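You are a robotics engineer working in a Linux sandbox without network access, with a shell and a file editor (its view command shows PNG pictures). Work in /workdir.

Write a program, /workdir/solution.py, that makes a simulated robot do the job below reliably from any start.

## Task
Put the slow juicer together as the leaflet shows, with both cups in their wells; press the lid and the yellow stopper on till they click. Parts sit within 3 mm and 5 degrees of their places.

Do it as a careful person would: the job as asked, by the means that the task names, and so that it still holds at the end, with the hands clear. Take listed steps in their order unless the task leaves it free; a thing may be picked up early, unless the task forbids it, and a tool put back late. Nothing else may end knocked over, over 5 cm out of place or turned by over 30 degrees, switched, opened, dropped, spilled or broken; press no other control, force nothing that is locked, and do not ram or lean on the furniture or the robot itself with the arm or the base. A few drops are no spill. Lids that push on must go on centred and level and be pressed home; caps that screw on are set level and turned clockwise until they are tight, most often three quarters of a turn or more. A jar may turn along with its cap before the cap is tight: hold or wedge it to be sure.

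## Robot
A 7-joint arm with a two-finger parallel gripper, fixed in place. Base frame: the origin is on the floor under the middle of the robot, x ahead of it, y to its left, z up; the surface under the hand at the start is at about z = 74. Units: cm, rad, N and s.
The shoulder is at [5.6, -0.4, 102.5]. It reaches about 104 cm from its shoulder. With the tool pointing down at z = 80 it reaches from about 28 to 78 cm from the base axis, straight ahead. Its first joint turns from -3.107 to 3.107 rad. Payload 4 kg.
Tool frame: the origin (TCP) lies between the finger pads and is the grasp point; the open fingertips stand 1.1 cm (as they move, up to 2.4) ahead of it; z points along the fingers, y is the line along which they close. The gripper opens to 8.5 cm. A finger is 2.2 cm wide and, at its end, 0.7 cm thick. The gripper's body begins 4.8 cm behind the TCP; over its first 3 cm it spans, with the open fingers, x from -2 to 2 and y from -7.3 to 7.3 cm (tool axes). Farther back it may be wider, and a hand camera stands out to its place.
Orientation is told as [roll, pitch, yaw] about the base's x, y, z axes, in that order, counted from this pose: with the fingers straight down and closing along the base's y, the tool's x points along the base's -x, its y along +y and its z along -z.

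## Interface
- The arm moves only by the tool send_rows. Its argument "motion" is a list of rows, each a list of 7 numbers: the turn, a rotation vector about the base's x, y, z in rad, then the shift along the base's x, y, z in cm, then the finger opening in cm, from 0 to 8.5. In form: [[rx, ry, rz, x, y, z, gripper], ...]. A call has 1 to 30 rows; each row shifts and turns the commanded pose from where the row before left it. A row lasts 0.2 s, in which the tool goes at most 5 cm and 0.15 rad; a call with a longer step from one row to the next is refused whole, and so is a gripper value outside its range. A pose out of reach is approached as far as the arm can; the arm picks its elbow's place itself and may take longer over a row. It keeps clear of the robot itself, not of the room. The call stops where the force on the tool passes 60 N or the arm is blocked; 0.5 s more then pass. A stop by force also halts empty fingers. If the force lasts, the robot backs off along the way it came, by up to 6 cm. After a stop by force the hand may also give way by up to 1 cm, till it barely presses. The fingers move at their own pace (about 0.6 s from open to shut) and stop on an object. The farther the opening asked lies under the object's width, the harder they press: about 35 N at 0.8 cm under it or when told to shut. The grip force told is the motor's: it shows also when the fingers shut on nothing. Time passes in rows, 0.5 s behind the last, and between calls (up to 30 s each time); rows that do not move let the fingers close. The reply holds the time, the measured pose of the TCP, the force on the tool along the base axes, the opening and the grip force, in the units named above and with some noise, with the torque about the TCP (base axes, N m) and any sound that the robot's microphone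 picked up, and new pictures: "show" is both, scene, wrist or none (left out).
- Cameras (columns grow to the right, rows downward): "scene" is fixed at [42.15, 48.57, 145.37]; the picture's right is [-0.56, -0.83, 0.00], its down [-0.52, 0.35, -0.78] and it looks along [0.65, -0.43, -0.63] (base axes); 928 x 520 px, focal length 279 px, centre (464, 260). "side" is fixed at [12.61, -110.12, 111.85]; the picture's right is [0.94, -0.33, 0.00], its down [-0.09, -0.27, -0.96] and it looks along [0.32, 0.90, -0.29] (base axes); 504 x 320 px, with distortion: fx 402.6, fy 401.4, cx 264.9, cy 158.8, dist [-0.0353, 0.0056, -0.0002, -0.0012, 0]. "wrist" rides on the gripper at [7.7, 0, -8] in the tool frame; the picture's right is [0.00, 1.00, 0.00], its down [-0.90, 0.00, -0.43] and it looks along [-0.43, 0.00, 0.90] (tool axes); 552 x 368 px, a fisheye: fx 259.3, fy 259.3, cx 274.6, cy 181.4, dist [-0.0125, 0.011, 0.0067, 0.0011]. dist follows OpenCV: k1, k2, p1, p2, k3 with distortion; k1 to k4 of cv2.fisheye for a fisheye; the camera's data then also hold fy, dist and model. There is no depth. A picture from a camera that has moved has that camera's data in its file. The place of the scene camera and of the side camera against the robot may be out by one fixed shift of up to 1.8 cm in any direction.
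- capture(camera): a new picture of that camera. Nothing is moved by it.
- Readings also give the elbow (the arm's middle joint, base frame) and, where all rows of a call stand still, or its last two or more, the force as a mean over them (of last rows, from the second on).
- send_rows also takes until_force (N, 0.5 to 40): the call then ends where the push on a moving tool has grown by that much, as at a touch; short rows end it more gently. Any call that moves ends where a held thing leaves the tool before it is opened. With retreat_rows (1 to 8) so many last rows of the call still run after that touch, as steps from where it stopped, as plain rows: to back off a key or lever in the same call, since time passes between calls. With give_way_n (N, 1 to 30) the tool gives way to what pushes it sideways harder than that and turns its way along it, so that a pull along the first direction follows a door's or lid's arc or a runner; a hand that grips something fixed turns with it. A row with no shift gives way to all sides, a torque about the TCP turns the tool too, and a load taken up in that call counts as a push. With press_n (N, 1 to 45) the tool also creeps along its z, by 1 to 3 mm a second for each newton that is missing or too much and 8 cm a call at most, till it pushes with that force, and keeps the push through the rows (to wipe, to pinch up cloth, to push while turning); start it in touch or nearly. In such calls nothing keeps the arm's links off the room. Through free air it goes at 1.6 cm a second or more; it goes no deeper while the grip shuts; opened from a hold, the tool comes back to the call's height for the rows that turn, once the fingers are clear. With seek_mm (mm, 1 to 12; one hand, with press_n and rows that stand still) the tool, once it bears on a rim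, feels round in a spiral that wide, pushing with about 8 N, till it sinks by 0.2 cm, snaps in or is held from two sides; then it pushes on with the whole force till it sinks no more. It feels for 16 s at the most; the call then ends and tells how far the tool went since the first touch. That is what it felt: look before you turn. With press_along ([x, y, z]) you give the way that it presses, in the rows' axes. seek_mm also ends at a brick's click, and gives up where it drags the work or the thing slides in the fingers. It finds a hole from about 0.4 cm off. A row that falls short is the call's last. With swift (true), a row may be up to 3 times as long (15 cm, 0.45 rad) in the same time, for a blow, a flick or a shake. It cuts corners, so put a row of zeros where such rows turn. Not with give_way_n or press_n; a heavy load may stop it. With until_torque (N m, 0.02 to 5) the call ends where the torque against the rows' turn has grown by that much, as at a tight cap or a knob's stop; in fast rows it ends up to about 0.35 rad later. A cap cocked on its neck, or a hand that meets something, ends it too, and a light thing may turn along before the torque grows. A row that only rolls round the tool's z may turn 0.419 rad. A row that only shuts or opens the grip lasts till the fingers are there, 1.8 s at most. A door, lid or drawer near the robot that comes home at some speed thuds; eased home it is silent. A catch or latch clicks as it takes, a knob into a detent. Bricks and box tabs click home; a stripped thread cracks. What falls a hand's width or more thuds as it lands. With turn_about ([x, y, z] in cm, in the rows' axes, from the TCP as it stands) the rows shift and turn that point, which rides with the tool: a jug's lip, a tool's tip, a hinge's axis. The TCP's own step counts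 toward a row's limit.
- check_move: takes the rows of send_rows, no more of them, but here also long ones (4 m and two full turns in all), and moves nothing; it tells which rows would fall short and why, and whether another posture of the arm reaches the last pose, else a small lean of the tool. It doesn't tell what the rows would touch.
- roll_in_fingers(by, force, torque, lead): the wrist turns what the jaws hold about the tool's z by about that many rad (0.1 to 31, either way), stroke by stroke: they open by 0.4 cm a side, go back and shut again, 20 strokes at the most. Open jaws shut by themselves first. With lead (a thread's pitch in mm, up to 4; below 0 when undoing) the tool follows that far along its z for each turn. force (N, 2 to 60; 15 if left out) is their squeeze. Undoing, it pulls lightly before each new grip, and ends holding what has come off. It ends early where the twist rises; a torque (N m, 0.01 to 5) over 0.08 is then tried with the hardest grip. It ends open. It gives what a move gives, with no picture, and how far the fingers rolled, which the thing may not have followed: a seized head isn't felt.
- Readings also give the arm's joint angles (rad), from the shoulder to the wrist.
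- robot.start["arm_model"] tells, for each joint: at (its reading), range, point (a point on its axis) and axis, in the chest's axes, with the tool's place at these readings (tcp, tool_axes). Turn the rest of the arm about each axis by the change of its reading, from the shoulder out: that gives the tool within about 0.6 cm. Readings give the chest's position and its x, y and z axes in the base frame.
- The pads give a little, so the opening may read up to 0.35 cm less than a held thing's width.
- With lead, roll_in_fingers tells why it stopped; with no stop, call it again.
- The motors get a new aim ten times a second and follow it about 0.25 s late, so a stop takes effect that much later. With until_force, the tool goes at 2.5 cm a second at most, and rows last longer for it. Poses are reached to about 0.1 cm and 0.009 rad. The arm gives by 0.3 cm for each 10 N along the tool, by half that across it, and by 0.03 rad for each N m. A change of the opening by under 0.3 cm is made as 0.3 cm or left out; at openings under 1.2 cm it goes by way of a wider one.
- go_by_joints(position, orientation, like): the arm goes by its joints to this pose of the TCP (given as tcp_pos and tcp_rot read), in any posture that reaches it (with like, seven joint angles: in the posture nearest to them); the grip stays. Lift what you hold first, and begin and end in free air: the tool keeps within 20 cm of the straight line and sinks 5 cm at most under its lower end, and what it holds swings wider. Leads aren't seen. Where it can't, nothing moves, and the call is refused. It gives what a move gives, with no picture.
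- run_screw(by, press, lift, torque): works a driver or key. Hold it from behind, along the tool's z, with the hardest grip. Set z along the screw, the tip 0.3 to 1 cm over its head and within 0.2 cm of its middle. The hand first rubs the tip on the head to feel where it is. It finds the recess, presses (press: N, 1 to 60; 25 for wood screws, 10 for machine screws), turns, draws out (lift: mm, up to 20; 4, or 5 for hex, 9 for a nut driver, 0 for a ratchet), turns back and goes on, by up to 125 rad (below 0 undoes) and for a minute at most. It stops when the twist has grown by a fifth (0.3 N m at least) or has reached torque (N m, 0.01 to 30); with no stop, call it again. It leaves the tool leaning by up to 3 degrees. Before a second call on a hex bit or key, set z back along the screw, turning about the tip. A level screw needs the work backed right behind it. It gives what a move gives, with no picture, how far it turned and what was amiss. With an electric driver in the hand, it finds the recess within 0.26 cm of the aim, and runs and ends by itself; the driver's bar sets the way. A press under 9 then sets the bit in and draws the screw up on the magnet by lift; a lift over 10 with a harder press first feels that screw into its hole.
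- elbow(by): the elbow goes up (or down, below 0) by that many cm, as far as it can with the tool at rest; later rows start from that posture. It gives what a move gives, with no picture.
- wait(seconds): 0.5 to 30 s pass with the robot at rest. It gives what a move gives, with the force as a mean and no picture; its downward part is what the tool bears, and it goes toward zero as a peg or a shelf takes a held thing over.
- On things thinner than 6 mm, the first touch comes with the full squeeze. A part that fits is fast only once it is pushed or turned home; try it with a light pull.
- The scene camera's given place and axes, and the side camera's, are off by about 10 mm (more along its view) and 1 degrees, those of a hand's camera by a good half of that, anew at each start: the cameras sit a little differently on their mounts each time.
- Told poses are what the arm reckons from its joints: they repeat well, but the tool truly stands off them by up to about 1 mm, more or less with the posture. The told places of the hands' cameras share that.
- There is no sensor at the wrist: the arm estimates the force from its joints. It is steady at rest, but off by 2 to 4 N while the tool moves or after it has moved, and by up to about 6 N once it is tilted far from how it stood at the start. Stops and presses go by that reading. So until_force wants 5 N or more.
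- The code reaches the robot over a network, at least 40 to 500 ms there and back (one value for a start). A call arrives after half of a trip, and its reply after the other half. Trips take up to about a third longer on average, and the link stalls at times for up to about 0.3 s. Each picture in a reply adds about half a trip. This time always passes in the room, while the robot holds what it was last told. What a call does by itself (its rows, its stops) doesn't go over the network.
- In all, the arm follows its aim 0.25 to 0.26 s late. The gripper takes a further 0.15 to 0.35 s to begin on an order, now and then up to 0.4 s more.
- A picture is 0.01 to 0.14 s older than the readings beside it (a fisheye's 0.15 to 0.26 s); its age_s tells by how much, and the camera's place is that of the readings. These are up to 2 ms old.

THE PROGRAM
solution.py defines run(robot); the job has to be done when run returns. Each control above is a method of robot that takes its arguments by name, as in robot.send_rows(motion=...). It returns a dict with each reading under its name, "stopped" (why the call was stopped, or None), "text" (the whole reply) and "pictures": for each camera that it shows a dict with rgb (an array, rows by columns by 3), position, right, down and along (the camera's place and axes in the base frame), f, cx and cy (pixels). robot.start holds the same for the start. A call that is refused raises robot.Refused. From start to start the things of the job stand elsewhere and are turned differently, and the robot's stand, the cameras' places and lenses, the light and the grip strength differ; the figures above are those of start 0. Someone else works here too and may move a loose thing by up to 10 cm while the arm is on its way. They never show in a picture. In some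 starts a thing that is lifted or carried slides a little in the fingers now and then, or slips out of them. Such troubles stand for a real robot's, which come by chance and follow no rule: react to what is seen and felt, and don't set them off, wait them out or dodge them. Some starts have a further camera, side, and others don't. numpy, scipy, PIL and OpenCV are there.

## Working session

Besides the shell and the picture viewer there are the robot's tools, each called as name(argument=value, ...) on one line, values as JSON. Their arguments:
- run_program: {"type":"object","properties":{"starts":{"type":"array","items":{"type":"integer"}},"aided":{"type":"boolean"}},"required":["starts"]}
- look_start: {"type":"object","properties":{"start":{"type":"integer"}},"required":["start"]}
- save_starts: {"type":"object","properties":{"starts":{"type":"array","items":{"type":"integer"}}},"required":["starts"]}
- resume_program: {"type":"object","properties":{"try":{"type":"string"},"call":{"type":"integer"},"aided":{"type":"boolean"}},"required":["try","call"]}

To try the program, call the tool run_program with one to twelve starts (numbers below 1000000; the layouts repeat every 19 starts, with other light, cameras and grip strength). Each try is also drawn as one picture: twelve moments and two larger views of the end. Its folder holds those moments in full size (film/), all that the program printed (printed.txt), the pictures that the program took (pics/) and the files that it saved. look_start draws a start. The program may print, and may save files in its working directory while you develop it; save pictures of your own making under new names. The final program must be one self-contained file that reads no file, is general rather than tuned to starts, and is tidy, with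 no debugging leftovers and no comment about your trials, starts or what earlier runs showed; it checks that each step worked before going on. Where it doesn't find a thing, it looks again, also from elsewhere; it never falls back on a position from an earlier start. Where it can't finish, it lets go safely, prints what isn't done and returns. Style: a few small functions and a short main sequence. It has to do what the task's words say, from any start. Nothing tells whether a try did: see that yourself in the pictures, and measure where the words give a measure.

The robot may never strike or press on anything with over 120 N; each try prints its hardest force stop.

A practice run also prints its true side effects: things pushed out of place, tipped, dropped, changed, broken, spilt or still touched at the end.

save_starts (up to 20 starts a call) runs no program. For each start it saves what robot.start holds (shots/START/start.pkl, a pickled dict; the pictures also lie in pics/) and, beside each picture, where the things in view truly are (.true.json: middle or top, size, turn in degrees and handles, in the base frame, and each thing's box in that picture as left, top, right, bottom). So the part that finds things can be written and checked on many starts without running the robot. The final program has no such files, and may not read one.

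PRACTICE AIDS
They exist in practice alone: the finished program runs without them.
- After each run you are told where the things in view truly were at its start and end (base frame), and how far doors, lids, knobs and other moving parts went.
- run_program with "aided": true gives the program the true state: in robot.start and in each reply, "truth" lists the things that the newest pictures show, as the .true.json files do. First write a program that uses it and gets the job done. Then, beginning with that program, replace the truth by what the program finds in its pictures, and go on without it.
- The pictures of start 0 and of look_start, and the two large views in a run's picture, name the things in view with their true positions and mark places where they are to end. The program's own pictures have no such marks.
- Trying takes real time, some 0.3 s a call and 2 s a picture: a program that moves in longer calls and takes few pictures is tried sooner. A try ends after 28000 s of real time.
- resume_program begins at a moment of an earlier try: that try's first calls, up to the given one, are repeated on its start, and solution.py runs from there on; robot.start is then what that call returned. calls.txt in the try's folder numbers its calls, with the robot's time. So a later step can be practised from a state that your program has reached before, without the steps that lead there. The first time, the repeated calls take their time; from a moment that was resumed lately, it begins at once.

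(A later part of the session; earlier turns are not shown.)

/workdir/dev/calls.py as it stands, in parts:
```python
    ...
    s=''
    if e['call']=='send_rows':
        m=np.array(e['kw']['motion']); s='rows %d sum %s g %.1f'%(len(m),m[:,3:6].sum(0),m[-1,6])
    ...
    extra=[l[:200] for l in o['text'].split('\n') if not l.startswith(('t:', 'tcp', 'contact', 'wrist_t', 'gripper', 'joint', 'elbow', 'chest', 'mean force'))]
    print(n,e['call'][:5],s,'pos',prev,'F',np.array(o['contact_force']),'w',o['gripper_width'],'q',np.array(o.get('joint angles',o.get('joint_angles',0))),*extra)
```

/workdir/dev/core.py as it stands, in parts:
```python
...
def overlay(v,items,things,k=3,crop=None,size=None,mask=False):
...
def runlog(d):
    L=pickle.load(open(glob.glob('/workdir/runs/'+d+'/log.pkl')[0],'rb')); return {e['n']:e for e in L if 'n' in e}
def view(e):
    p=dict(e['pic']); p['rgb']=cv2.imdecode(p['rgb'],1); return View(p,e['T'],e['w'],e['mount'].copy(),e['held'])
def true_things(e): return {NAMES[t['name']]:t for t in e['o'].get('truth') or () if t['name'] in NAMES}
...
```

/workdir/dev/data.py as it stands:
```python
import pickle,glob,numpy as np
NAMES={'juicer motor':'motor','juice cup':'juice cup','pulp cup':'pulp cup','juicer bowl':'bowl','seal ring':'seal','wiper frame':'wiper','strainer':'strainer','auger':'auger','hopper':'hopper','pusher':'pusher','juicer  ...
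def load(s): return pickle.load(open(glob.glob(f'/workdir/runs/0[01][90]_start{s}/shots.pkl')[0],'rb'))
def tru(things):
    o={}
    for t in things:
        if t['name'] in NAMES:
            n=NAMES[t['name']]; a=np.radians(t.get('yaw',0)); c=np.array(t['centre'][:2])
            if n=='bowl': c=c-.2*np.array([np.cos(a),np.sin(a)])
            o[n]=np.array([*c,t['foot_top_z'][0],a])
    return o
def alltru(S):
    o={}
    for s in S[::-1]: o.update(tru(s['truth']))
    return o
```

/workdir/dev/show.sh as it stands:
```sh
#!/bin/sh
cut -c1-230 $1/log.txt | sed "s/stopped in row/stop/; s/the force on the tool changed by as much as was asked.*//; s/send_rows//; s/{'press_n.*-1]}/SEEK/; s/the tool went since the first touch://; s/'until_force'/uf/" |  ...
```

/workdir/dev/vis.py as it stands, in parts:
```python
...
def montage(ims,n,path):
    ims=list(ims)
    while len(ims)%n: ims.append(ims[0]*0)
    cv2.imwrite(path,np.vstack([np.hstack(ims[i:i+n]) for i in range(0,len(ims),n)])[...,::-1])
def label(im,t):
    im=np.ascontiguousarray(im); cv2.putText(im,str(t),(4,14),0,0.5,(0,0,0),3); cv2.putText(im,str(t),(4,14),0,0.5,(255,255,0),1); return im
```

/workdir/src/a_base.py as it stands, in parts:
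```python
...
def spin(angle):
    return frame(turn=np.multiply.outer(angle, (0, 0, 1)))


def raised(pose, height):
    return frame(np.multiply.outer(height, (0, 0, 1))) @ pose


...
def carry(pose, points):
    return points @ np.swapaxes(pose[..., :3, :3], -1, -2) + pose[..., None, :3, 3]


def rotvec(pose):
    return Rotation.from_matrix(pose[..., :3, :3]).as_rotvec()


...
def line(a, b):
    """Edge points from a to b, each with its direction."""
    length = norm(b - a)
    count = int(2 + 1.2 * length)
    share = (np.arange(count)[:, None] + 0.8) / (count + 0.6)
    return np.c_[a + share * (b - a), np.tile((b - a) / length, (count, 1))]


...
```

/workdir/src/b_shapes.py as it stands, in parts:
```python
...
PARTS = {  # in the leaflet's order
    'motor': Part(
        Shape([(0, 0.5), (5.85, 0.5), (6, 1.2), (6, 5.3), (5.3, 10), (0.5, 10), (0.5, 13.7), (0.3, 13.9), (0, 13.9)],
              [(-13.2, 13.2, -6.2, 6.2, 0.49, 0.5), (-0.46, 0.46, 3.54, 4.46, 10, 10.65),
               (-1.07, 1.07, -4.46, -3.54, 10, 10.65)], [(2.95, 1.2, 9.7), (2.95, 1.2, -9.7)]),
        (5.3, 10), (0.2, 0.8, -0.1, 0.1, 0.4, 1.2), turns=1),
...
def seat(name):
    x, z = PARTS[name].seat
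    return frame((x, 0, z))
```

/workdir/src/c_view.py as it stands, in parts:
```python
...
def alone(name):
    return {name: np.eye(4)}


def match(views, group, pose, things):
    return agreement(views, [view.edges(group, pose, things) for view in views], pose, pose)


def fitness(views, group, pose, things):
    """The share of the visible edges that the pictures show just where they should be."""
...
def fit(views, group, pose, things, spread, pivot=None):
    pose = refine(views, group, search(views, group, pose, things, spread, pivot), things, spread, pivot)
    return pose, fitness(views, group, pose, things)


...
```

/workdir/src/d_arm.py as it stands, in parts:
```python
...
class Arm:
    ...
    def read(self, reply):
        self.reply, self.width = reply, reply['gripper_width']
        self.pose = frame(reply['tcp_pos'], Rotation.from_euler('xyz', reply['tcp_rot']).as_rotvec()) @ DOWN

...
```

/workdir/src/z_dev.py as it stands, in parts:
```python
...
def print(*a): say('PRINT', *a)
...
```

View /tmp/m.png

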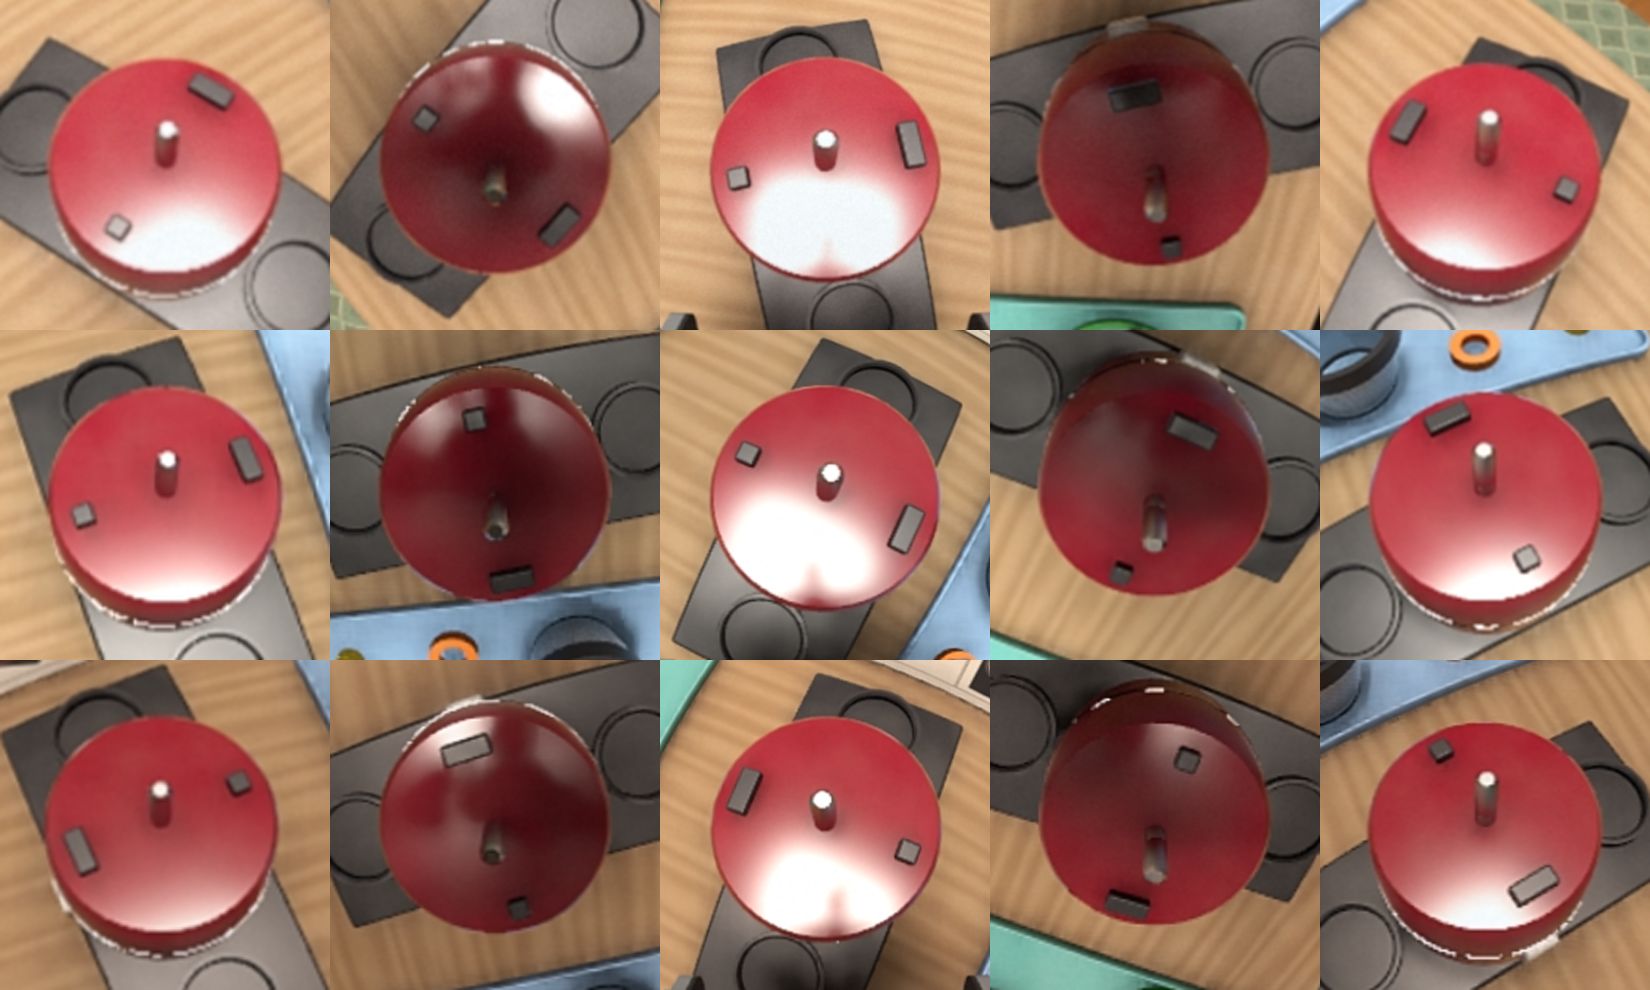

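```bash
cd /workdir; cat > /tmp/a2.py <<'E'
exec(open('/workdir/dev/core.py').read())
for s in (38,39,40,42,43,44,45):
    L=runlog('014_start%d'%s); caps=[e for e in L.values() if 'pic' in e]
    e=caps[10]; M=e['things']['motor']; V=[]
    for c in caps[5:10]:
        c['mount']=e['mount']; V.append(view(c))
    print(s,[round(fitness(V,alone('motor'),M@spin(a),{}),3) for a in (0,np.pi)],[round(match(V,alone('motor'),M@spin(a),{}),3) for a in (0,np.pi)])
L=runlog('014_start45'); ims=[]
for n in (189,191):
    e=L[n]; v=view(e); H=e['held']['auger']; t=true_things(e)['auger']; print(t, (v.tool@H)[:3,3], v.tool[:3,3])
    H0=L[189]['held']['auger']
    for dz in np.arange(0,1.3,.2):
        p,su=fit([v],alone('auger'),raised(v.tool@H0,-dz),{},(.1,.1,.03,.02,.02,0))
        print(round(dz,1),round(su,3),(inv(v.tool@H0)@p)[:3,3],rotvec(inv(v.tool@H0)@p),carry(p,np.array([[0,0,3.71]]))-t['centre'])
        if abs(dz-.8)<.01 or dz==0: ims.append(overlay(v,{'auger':p},{},crop=1.5,size=450))
montage(ims,4,'/tmp/m.png')
E
python /tmp/a2.py
```

```text
38 [np.float64(0.608), np.float64(0.579)] [np.float64(0.847), np.float64(0.782)]
39 [np.float64(0.596), np.float64(0.569)] [np.float64(0.838), np.float64(0.774)]
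40 [np.float64(0.577), np.float64(0.55)] [np.float64(0.833), np.float64(0.767)]
42 [np.float64(0.583), np.float64(0.559)] [np.float64(0.835), np.float64(0.769)]
43 [np.float64(0.573), np.float64(0.602)] [np.float64(0.773), np.float64(0.838)]
44 [np.float64(0.525), np.float64(0.495)] [np.float64(0.823), np.float64(0.759)]
45 [np.float64(0.603), np.float64(0.574)] [np.float64(0.847), np.float64(0.775)]
{'name': 'auger', 'centre': [46.7, -13.5, 96.9], 'size': [5.4, 5.4, 7.4], 'yaw': -66.0, 'tilt': 0, 'foot_top_z': [93.2, 100.6]} [ 46.79 -13.49  94.01] [ 46.83 -13.49 102.36]
0.0 0.218 [ 0.06 -0.13 -0.03] [ 0.03  0.01 -0.  ] [[ 0.31 -0.18  0.78]]
0.2 0.228 [ 0.13 -0.05 -0.2 ] [ 0.02 -0.   -0.  ] [[ 0.27 -0.08  0.62]]
0.4 0.299 [ 0.09 -0.   -0.41] [0.03 0.02 0.  ] [[ 0.32 -0.03  0.4 ]]
0.6 0.303 [ 0.06  0.05 -0.61] [0.03 0.01 0.  ] [[0.23 0.01 0.21]]
0.8 0.275 [ 0.04  0.09 -0.82] [ 0.01 -0.01 -0.  ] [[ 0.09  0.07 -0.  ]]
1.0 0.247 [ 0.    0.12 -0.96] [-0.01 -0.01 -0.  ] [[ 0.01  0.12 -0.14]]
1.2 0.245 [-0.07  0.09 -1.16] [ 0.   -0.04  0.  ] [[-0.14 -0.01 -0.34]]
{'name': 'auger', 'centre': [46.5, -13.4, 92.6], 'size': [5.4, 5.4, 7.4], 'yaw': -67.0, 'tilt': 0, 'foot_top_z': [88.9, 96.3]} [ 46.76 -13.5   89.53] [ 46.57 -13.5   98.04]
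0.0 0.284 [ 0.   -0.19 -0.  ] [ 0.03  0.01 -0.  ] [[ 0.25 -0.35  0.79]]
0.2 0.263 [ 0.01 -0.18 -0.22] [ 0.01 -0.   -0.  ] [[ 0.18 -0.3   0.58]]
0.4 0.268 [-0.02 -0.15 -0.4 ] [ 0.   -0.01  0.  ] [[ 0.11 -0.24  0.4 ]]
0.6 0.301 [-0.07 -0.11 -0.61] [-0.01 -0.01 -0.  ] [[ 0.02 -0.2   0.18]]
0.8 0.339 [-0.07 -0.05 -0.79] [-0.01 -0.02 -0.  ] [[-0.04 -0.14  0.01]]
1.0 0.319 [-0.08  0.03 -0.98] [-0.02 -0.03 -0.  ] [[-0.12 -0.04 -0.19]]
1.2 0.257 [-0.1   0.07 -1.18] [-0.02 -0.04 -0.  ] [[-0.2  -0.03 -0.38]]
```

View /tmp/m.png

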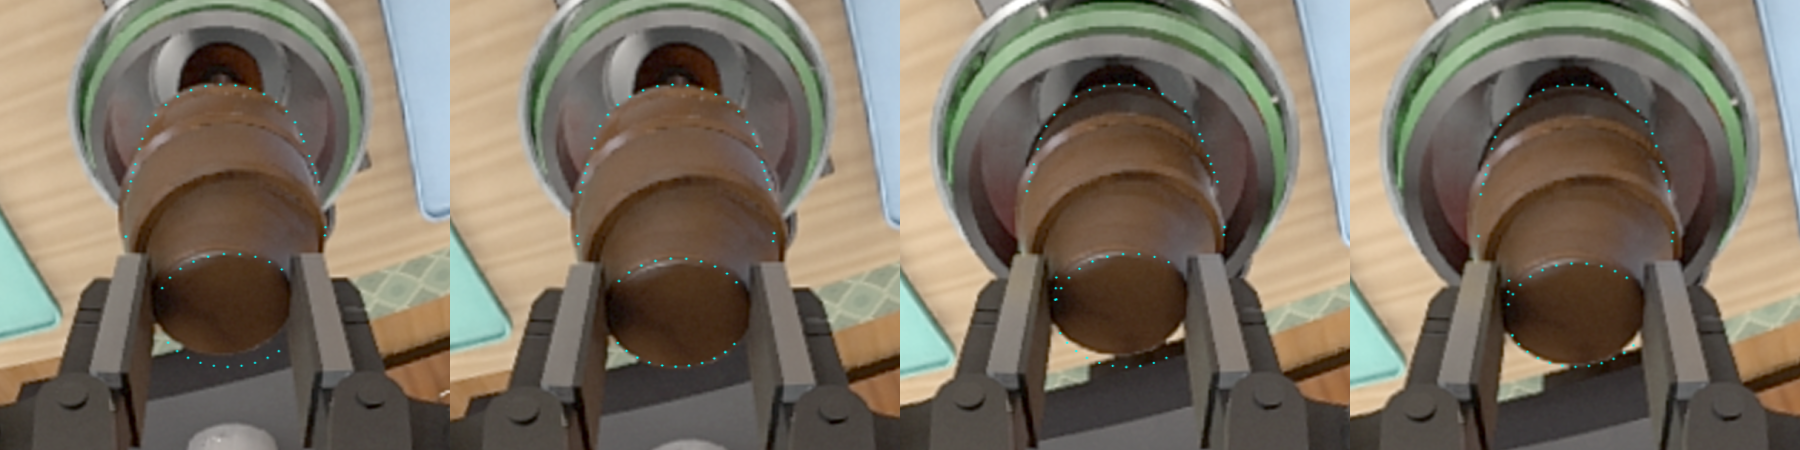

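```bash
cd /workdir; cut -c1-200 runs/014_start40/log.txt | sed "s/stopped in row/stop/; s/the force on the tool changed by as much as was asked.*//; s/send_rows//; s/{'press_n.*-1]}/SEEK/; s/the tool went since the first touch://; s/'until_force'/uf/" | grep -v "motor fit" | sed -n '20,100p' | grep -v "picked\|uf: 8"; grep -h "SEEK\|press_n" runs/01[34]*/log.txt | sed "s/{'press_n.*-1]}/SEEK/" | cut -c1-220
```

```text
      motor err [-0.03  0.05  0.08] tilt 0/0 goal [51.69 17.22 81.99]
   #57 139s  {uf: 6} [51.8  17.24 82.09] F [-1.5  0.   0.8] w 5.72 stop 8: 
  #63 seat [-0.05  0.07 -0.02] [ 0.   -0.    0.02] 0.62 err [ 0.05  0.04 -0.03] tilt 0/0
== #67 sight bowl err [ 0.02 -0.02 -0.07] tilt 0/0 posture [ 64.01   1.11   0.49 125.37]
  #73 in hand w 0.32 [-0.08  0.05 -0.05  0.    0.   -0.  ] err [-0.09  0.02 -0.17] tilt 0/1
      motor err [-0.04  0.14  0.07] tilt 0/0 goal [58.15 19.19 89.9 ]
  #75 in hand w 0.32 [ 0.   -0.01 -0.03 -0.    0.   -0.  ] err [-0.12  0.03 -0.08] tilt 0/1
      motor err [-0.05  0.03  0.09] tilt 0/0 goal [58.13 19.06 89.89]
   #77 174s  {uf: 6} [58.11 19.07 90.37] F [-1.1  0.1  0. ] w 0.32 stop 19: 
   #78 180s  SEEK [57.96 19.07 89.72] F [-3.  0.  0.] w 0.32  [-0.14, 0.03, -0.61] stop 3: it 
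  #84 seat [-0.04  0.05 -0.15] [-0.  0.  0.] 0.50 err [-0.17  0.06  0.04] tilt 0/0
== #88 sight stopper err [0.02 0.04 0.08] tilt 0/0 posture [ 49.86   0.54  -0.01 132.44]
  #94 in hand w 1.96 [-0.09  0.08  0.34  0.02  0.05 -0.06] err [ 0.03 -0.1  -0.14] tilt 3/0
      motor err [ 0.07 -0.08 -0.05] tilt 0/0 goal [52.94 18.5  89.89]
  #96 in hand w 2.16 [ 0.02 -0.01  0.   -0.01 -0.01  0.  ] err [ 0.01 -0.02 -0.14] tilt 0/3
      motor err [ 0.06 -0.12 -0.11] tilt 0/0 goal [52.89 18.46 89.83]
   #100 213s  {uf: 6} [52.96 18.5  90.17] F [-1.6  0.6  3.2] w 2.24 stop 9: 
   #107 219s  {} [52.86 18.36 89.76] F [-7.2 -2.9 25.9] w 2.28 heard: snap
  #113 seat [ 0.19 -0.18  0.23] [-0.04  0.02 -0.  ] 0.55 err [-0.26  0.07 -0.1 ] tilt 0/0
== #117 sight seal err [-0.05  0.03  0.07] tilt 0/0 posture [ 61.05   0.96  -0.24 125.86]
  #123 in hand w 2.92 [-0.05 -0.    0.05 -0.    0.01  0.01] err [-0.13  0.   -0.22] tilt 0/0
      motor err [ 0.04 -0.06 -0.03] tilt 0/0 goal [58.48 24.66 87.75]
  #125 in hand w 2.92 [ 0.01 -0.03 -0.05 -0.    0.01  0.01] err [-0.06 -0.   -0.21] tilt 0/1
      motor err [0.06 0.   0.05] tilt 0/0 goal [58.51 24.69 87.79]
   #129 255s  {uf: 6} [58.52 24.74 88.41] F [-1.2  0.6  1.5] w 3.76 stop 13: 
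   #130 258s  SEEK [58.43 24.56 87.57] F [-2.   1.5  1.2] w 3.76  [-0.08, -0.17, -0.82] stop 3
  #136 seat [ 0.02 -0.07  0.09] [-0.   -0.   -0.01] 0.62 err [-0.03  0.07  0.01] tilt 0/0
== #140 sight wiper err [ 0.04 -0.06 -0.08] tilt 0/0 posture [ 44.25   0.67   0.14 137.3 ]
  #146 in hand w 0.52 [-0.05 -0.05 -0.05 -0.   -0.   -0.  ] err [-0.07 -0.03 -0.04] tilt 0/0
      motor err [ 0.02 -0.04  0.06] tilt 0/0 goal [56.22 28.93 92.54]
  #148 in hand w 0.52 [ 0.01 -0.01 -0.01  0.   -0.   -0.  ] err [ 0.02 -0.01 -0.04] tilt 0/0
      motor err [ 0.1  -0.05  0.08] tilt 0/0 goal [56.3  28.91 92.55]
   #152 297s  {uf: 6} [56.33 28.97 92.47] F [-3.4  0.7  3.9] w 0.52
  #158 seat [ 0.06 -0.19 -0.02] [-0.    0.    0.01] 0.45 err [-0.12 -0.2  -0.01] tilt 0/0
== #162 sight strainer err [-0.01  0.05  0.01] tilt 0/0 posture [ 65.85   1.05  -0.16 124.9 ]
  #168 in hand w 0.60 [-0.07  0.09  0.2  -0.01  0.01  0.  ] err [-0.04 -0.08 -0.02] tilt 1/0
      motor err [0.04 0.09 0.07] tilt 0/0 goal [59.55 20.71 94.06]
  #170 in hand w 0.60 [ 0.03 -0.01  0.01  0.    0.01 -0.01] err [-0.01  0.03 -0.01] tilt 1/0
      motor err [0.02 0.1  0.12] tilt 0/0 goal [59.5  20.71 94.1 ]
   #174 333s  {uf: 6} [59.47 20.66 94.59] F [-3.1  0.7 -1.3] w 0.60 stop 12: 
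   #175 337s  SEEK [59.26 20.77 93.93] F [-2.  -0.3 -2.4] w 0.60  [-0.21, 0.1, -0.63] stop 3: 
  #181 seat [-0.11  0.25 -0.08] [ 0. -0.  0.] 0.67 err [ 0.19 -0.2   0.06] tilt 0/0
== #185 sight auger err [0.05 0.   0.1 ] tilt 0/0 posture [ 67.9    1.28  -0.   122.83]
  #191 in hand w 3.16 [ 0.01  0.05  0.07  0.    0.   -0.  ] err [0.06 0.03 0.01] tilt 0/0
      motor err [-0.15  0.28  0.04] tilt 0/0 goal [58.21 25.02 93.71]
  #193 in hand w 3.16 [-0.33 -0.04  0.28 -0.01  0.04  0.  ] err [-0.11 -0.03 -0.25] tilt 2/0
      motor err [-0.21  0.32  0.02] tilt 0/0 goal [58.49 25.17 93.96]
   #197 374s  {uf: 6} [58.63 24.86 93.82] F [1.1 0.1 0.9] w 3.16 stop 16: 
  #203 seat [-0.14  0.01  0.19] [ 0.02  0.04 -0.04] 0.46 err [-0.18  0.19 -0.04] tilt 0/0
== #207 sight lid err [-0.06 -0.01  0.03] tilt 0/0 posture [ 65.98   0.7   -0.06 122.76]
  #213 in hand w 4.24 [ 0.11  0.02  0.19 -0.    0.   -0.  ] err [ 0.05  0.01 -0.08] tilt 0/0
      motor err [-0.05  0.35  0.01] tilt 0/0 goal [57.32 24.57 96.75]
  #215 in hand w 4.24 [-0.01 -0.02 -0.02 -0.    0.   -0.  ] err [ 0.03  0.04 -0.02] tilt 0/0
      motor err [0.01 0.09 0.01] tilt 0/0 goal [57.42 24.28 96.74]
   #217 410s  {uf: 6} [57.42 24.32 96.89] F [-2.8 -0.6 -1.9] w 4.24 stop 10: 
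   #222 413s  {} [57.33 24.3  96.74] F [-8.4 -1.3 14.7] w 4.24 heard: snap
  #228 seat [ 0.03  0.02 -0.07] [ 0.   -0.    0.02] 0.70 err [0.03 0.   0.02] tilt 0/0
== #232 sight hopper err [-0.15  0.08 -0.08] tilt 0/0 posture [ 58.51   1.29   0.88 123.23]
  #239 in hand w 0.36 [ 0.04  0.06  0.   -0.01  0.   -0.  ] err [ 0.06  0.15 -0.13] tilt 1/1
      motor err [0.01 0.07 0.16] tilt 0/0 goal [55.33 21.22 99.75]
  #241 in hand w 0.36 [-0.02 -0.   -0.02 -0.01 -0.   -0.  ] err [ 0.03  0.1  -0.04] tilt 0/0
      motor err [-0.02  0.01  0.19] tilt 0/0 goal [55.32 21.16 99.77]
   #243 460s  {uf: 6} [ 55.4   21.16 100.87] F [-3.  -2.7 -2.3] w 0.36 stop 8: 
   #244 478s  SEEK [54.76 21.42 99.51] F [-0.7 -0.1  5. ] w 0.36  [-0.51, 0.2, -0.02]
   #76 176s send_rows SEEK [58.   18.92 89.68] F [0.1 0.6 0. ] w 0.35 the tool went since the first touch: [-0.15, 0.0, -0.52] stopped in row 3: it sank and bears again, or is held from two sides; the commanded pose i
   #134 275s send_rows SEEK [58.37 24.48 87.56] F [2.  1.7 1.9] w 3.68 the tool went since the first touch: [-0.06, -0.1, -0.78] stopped in row 3: it sank and bears again, or is held from two sides; the commanded pose i
   #130 310s send_rows SEEK [ 35.82 -24.35  87.7 ] F [-1.5  1.   0.6] w 3.69 the tool went since the first touch: [-0.08, 0.08, -0.77] stopped in row 3: it sank and bears again, or is held from two sides; the commanded p
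   #127 278s send_rows SEEK [ 49.88 -23.77  87.62] F [0.1 1.  0.8] w 3.67 the tool went since the first touch: [-0.12, 0.08, -0.83] stopped in row 3: it sank and bears again, or is held from two sides; the commanded pose
   #76 208s send_rows SEEK [52.36 35.89 89.71] F [-2.7 -1.3  9. ] w 0.51 the tool went since the first touch: [0.24, 0.0, -0.03]
   #78 180s send_rows SEEK [57.96 19.07 89.72] F [-3.  0.  0.] w 0.32 the tool went since the first touch: [-0.14, 0.03, -0.61] stopped in row 3: it sank and bears again, or is held from two sides; the commanded pose i
   #130 258s send_rows SEEK [58.43 24.56 87.57] F [-2.   1.5  1.2] w 3.76 the tool went since the first touch: [-0.08, -0.17, -0.82] stopped in row 3: it sank and bears again, or is held from two sides; the commanded pos
   #175 337s send_rows SEEK [59.26 20.77 93.93] F [-2.  -0.3 -2.4] w 0.60 the tool went since the first touch: [-0.21, 0.1, -0.63] stopped in row 3: it sank and bears again, or is held from two sides; the commanded pose 
   #244 478s send_rows SEEK [54.76 21.42 99.51] F [-0.7 -0.1  5. ] w 0.36 the tool went since the first touch: [-0.51, 0.2, -0.02]
   #80 213s send_rows SEEK [ 37.24 -25.73  89.76] F [5.5 9.4 6.5] w 0.48 the tool went since the first touch: [-0.05, 0.05, -0.5]
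   #78 206s send_rows SEEK [ 31.15 -27.68  89.95] F [1.4 0.  5.9] w 0.35 the tool went since the first touch: [-0.04, 0.04, -0.36]
   #127 289s send_rows SEEK [ 35.72 -24.37  88.09] F [ 0.6 -0.5 -1. ] w 3.68 the tool went since the first touch: [-0.11, 0.03, -0.6] stopped in row 3: it sank and bears again, or is held from two sides; the commanded po
   #148 346s send_rows SEEK [ 31.99 -27.07  92.85] F [-7.5  2.4 10.2] w 0.41 the tool went since the first touch: [0.13, 0.16, -0.22]
   #131 290s send_rows SEEK [48.2  26.7  87.73] F [ 7.8 10.3  6.6] w 3.69 the tool went since the first touch: [-0.13, -0.17, 0.01]
   #195 394s send_rows SEEK [ 46.94 -13.64  94.49] F [-1.8  4.9  8. ] w 3.13 the tool went since the first touch: [0.42, -0.19, -0.12]
```

```bash
cd /workdir; cat > /tmp/a3.py <<'E'
exec(open('/workdir/dev/core.py').read())
import itertools
for d in ['013_start21','013_start24']+['014_start%d'%s for s in (38,39,40,42,44,45)]:
    L=runlog(d); caps=[e for e in L.values() if 'pic' in e]
    for name in ('bowl','strainer','wiper','lid'):
        c=[e for e in caps if name not in e['built'] and name in e['things'] and not e['held'] and norm((e['things'][name]-e['things']['motor'])[:2,3])<1][:2]
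        if len(c)<2: continue
        V=[view(e) for e in c]; e=c[-1]; M=e['things']['motor']; B=e['built']; T=true_things(e)
        if name not in T or 'motor' not in T: continue
        M2,s=fit(V,B,M,{name:e['things'][name]},(.15,.15,.05,0,0,.01))
        th={n:M2@p for n,p in B.items()}
        place=seat(name)@spin(rotvec(inv(M2)@e['things'][name])[2])
        p,su=fit(V,alone(name),M2@place,th,(.2,.2,.3,.04,.04,.04))
        p2,su2=fit(V,alone(name),M2@place,th,(.2,.2,.02,0,0,.02))
        tc=np.array(T[name]['centre'][:2])-(name=='bowl')*.2*M2[:2,0]; tm=np.array(T['motor']['centre'][:2])
        h=np.array([[0,0,PARTS[name].shape.height/2]])
        print(d,name,'true',tc-tm,'meas',carry(p,h)[0,:2]-M2[:2,3],'flat',(p2-M2)[:2,3],'%.2f %.2f'%(su,su2),'motor err',M2[:2,3]-tm)
E
OMP_NUM_THREADS=1 python /tmp/a3.py
```

```text
014_start38 bowl true [ 0.06 -0.04] meas [ 0.1  -0.02] flat [ 0.12 -0.01] 0.44 0.41 motor err [-0.12 -0.14]
014_start38 strainer true [-0.1  0.1] meas [-0.04  0.04] flat [-0.05  0.03] 0.69 0.69 motor err [-0.09 -0.04]
014_start38 wiper true [0.  0.1] meas [0.01 0.04] flat [0.01 0.04] 0.48 0.47 motor err [-0.11 -0.04]
014_start38 lid true [0. 0.] meas [-0.01  0.07] flat [-0.01  0.07] 0.58 0.57 motor err [-0.09 -0.18]
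014_start39 bowl true [ 0.11 -0.08] meas [ 0.17 -0.05] flat [ 0.18 -0.02] 0.44 0.40 motor err [-0.   -0.02]
014_start40 bowl true [ 0.13 -0.05] meas [ 0.06 -0.  ] flat [ 0.09 -0.07] 0.49 0.46 motor err [-0.04  0.01]
014_start40 strainer true [-0.2  0.3] meas [-0.19  0.19] flat [-0.17  0.17] 0.67 0.66 motor err [-0.01  0.1 ]
014_start40 wiper true [0.1 0.3] meas [0.07 0.18] flat [0.06 0.18] 0.45 0.44 motor err [-0.01  0.1 ]
014_start40 lid true [-0.1  0.1] meas [0.01 0.02] flat [0.   0.02] 0.70 0.69 motor err [-0.07  0.1 ]
014_start42 bowl true [-0.1  -0.18] meas [-0.05 -0.06] flat [-0.07 -0.08] 0.47 0.46 motor err [-0.02 -0.09]
014_start44 bowl true [0.07 0.  ] meas [0.1 0. ] flat [0.09 0.04] 0.39 0.33 motor err [ 0.09 -0.19]
014_start45 bowl true [ 0.   -0.01] meas [ 0.01 -0.03] flat [ 0.01 -0.02] 0.50 0.50 motor err [-0.03  0.01]
014_start45 strainer true [0.1 0. ] meas [0.13 0.  ] flat [0.13 0.  ] 0.68 0.65 motor err [0.03 0.02]
014_start45 wiper true [0. 0.] meas [ 0.01 -0.07] flat [ 0.01 -0.06] 0.49 0.49 motor err [-0.01  0.02]
```

```bash
cd /workdir; cat > /tmp/a4.py <<'E'
exec(open('/workdir/dev/core.py').read())
import matplotlib; matplotlib.use('Agg'); import matplotlib.pyplot as plt
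ds=['013_start21','013_start24']+['014_start%d'%s for s in (38,40,44,45)]
f,ax=plt.subplots(6,1,figsize=(16,11))
for d,a in zip(ds,ax):
    L=runlog(d); n=list(L); q=np.array([L[k]['o']['joint angles'] if 'joint angles' in L[k]['o'] else [np.nan]*7 for k in n])
    for j in (1,2,4,5,6): a.plot(n,q[:,j],label='q%d'%(j+1))
    for k in n:
        if L[k]['call']=='elbow': a.axvline(k,c='k')
    a.grid(); a.set_ylabel(d)
ax[0].legend(ncol=5); plt.tight_layout(); plt.savefig('/tmp/m.png',dpi=90)
E
OMP_NUM_THREADS=1 python /tmp/a4.py; cat /tmp/t10.py
```

```text
exec(open('/workdir/dev/core.py').read())
np.set_printoptions(precision=2,suppress=True,linewidth=200)
class Fake:
    def __init__(s): s.T=SURVEY[2]; s.start=s.rep(); s.worst=np.zeros(3); s.least=np.full(3,99.); s.rows=0
    def rep(s): return dict(gripper_width=8.5,tcp_pos=s.T[:3,3],tcp_rot=Rotation.from_matrix((s.T@DOWN)[:3,:3]).as_euler('xyz'),stopped=None,text='',elbow=[0,0,200])
    def send_rows(s,motion,**k):
        for r in motion:
            assert norm(r[:3])<=.15 and norm(r[3:6])<=5
            s.T=s.T.copy(); s.T[:3,:3]=frame(turn=r[:3])[:3,:3]@s.T[:3,:3]; s.T[:3,3]+=r[3:6]; s.rows+=1
            p=np.abs(posture(s.T)[:3]); s.worst=np.maximum(s.worst,p); s.least=np.minimum(s.least,p)
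            if s.check:
                pts=carry(s.T,np.vstack([hand(arm.opening)]+[carry(pl,PARTS[n].shape.hull) for n,pl in arm.held.items()]))
                d=min((PARTS[n].shape.distance(carry(inv(q),pts)).min(),n,s.check) for n,q in things.items())
                s.near=min(s.near,d)
        return s.rep()
Arm.look=lambda s:None
for st in range(19+int(sys.argv[1]),38,2):
    things={n:P(t) for n,t in alltru(load(st)[:5]).items()}; F=Fake(); arm=Arm(F,things); F.check='survey'; F.near=(9,)
    arm.look_from(SURVEY); arm.look_from([viewpoint(things['motor'][:3,3]+(0,0,6),*w) for w in CLOSE_UPS])
    for name in list(PARTS)[1:]:
        part=PARTS[name]; arm.opening=part.opening; g=choose_grasp(name,things); F.check='look '+name; arm.look_at(g); arm.travel(arm.standoff(g)); F.check=None; arm.go(g)
        arm.opening=0; arm.held={name:inv(g)@things.pop(name)}; arm.go(eased(raised(g,3))); q=things['motor']@choose_seat(name,arm.held[name],things)@inv(arm.held[name])
        F.check='carry '+name; arm.travel(arm.above(q)); F.check=None; arm.go(q); things[name]=q@arm.held.pop(name); arm.opening=part.opening; arm.go(backed(q,3)); F.check='check '+name; arm.look_at(q)
    print(st,F.rows,F.least,F.worst,F.near)Traceback (most recent call last):
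  File "/tmp/a4.py", line 2, in <module>
    import matplotlib; matplotlib.use('Agg'); import matplotlib.pyplot as plt
    ^^^^^^^^^^^^^^^^^
ModuleNotFoundError: No module named 'matplotlib'
```

View /tmp/m.png

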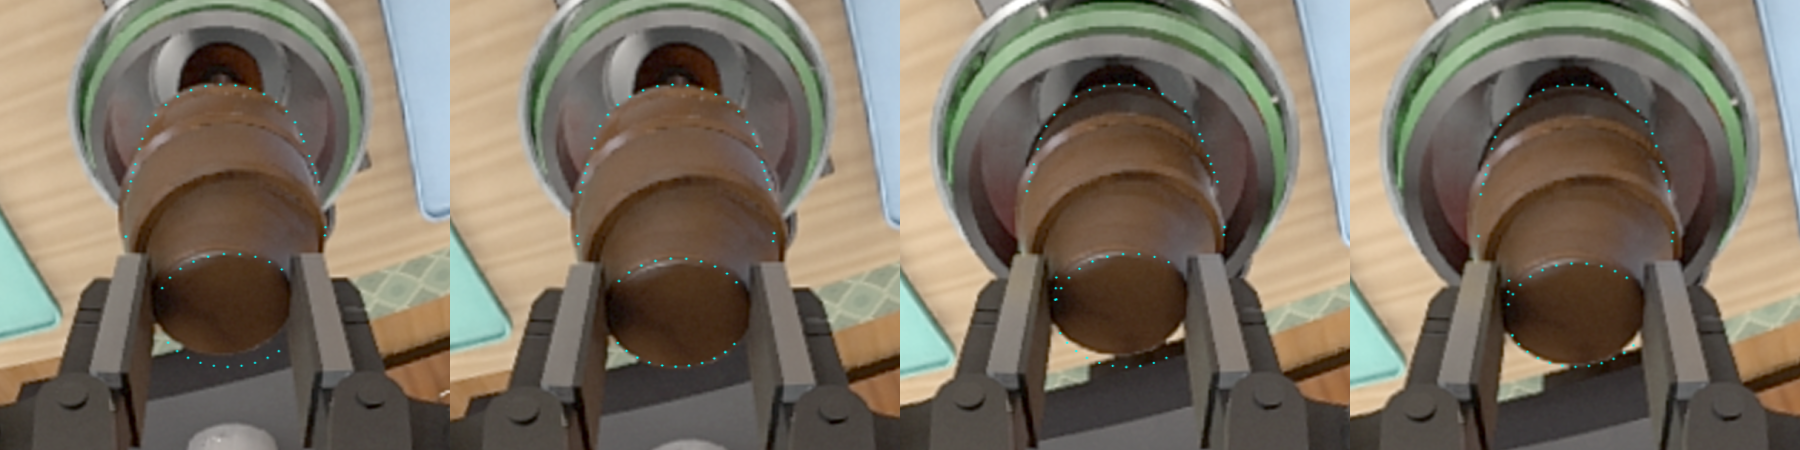

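```bash
cd /workdir; cat > dev/joints.py <<'E'
exec(open('/workdir/dev/core.py').read())
ims=[]
for d in sys.argv[1:]:
    L=runlog(d); im=np.full((150,1500,3),255,np.uint8)
    for y in (-2,-1,0,1,2): cv2.line(im,(0,75-24*y),(1500,75-24*y),(0,0,0) if y==0 else (210,210,210))
    n=[k for k in L if 'joint angles' in L[k]['o']]; q=np.array([L[k]['o']['joint angles'] for k in n])
    for j,c in ((0,(150,150,150)),(1,(255,0,0)),(2,(0,160,0)),(6,(0,0,255))): cv2.polylines(im,[np.int32(np.c_[np.array(n)*5,75-24*q[:,j]])],0,c,1,cv2.LINE_AA)
    for k in n:
        if L[k]['call']=='elbow': cv2.line(im,(k*5,0),(k*5,150),(255,0,255))
    ims.append(label(im,d))
montage(ims,1,'/tmp/m.png')
E
python dev/joints.py 013_start21 013_start24 014_start38 014_start40 014_start44 014_start45
```

```text
(no output)
```

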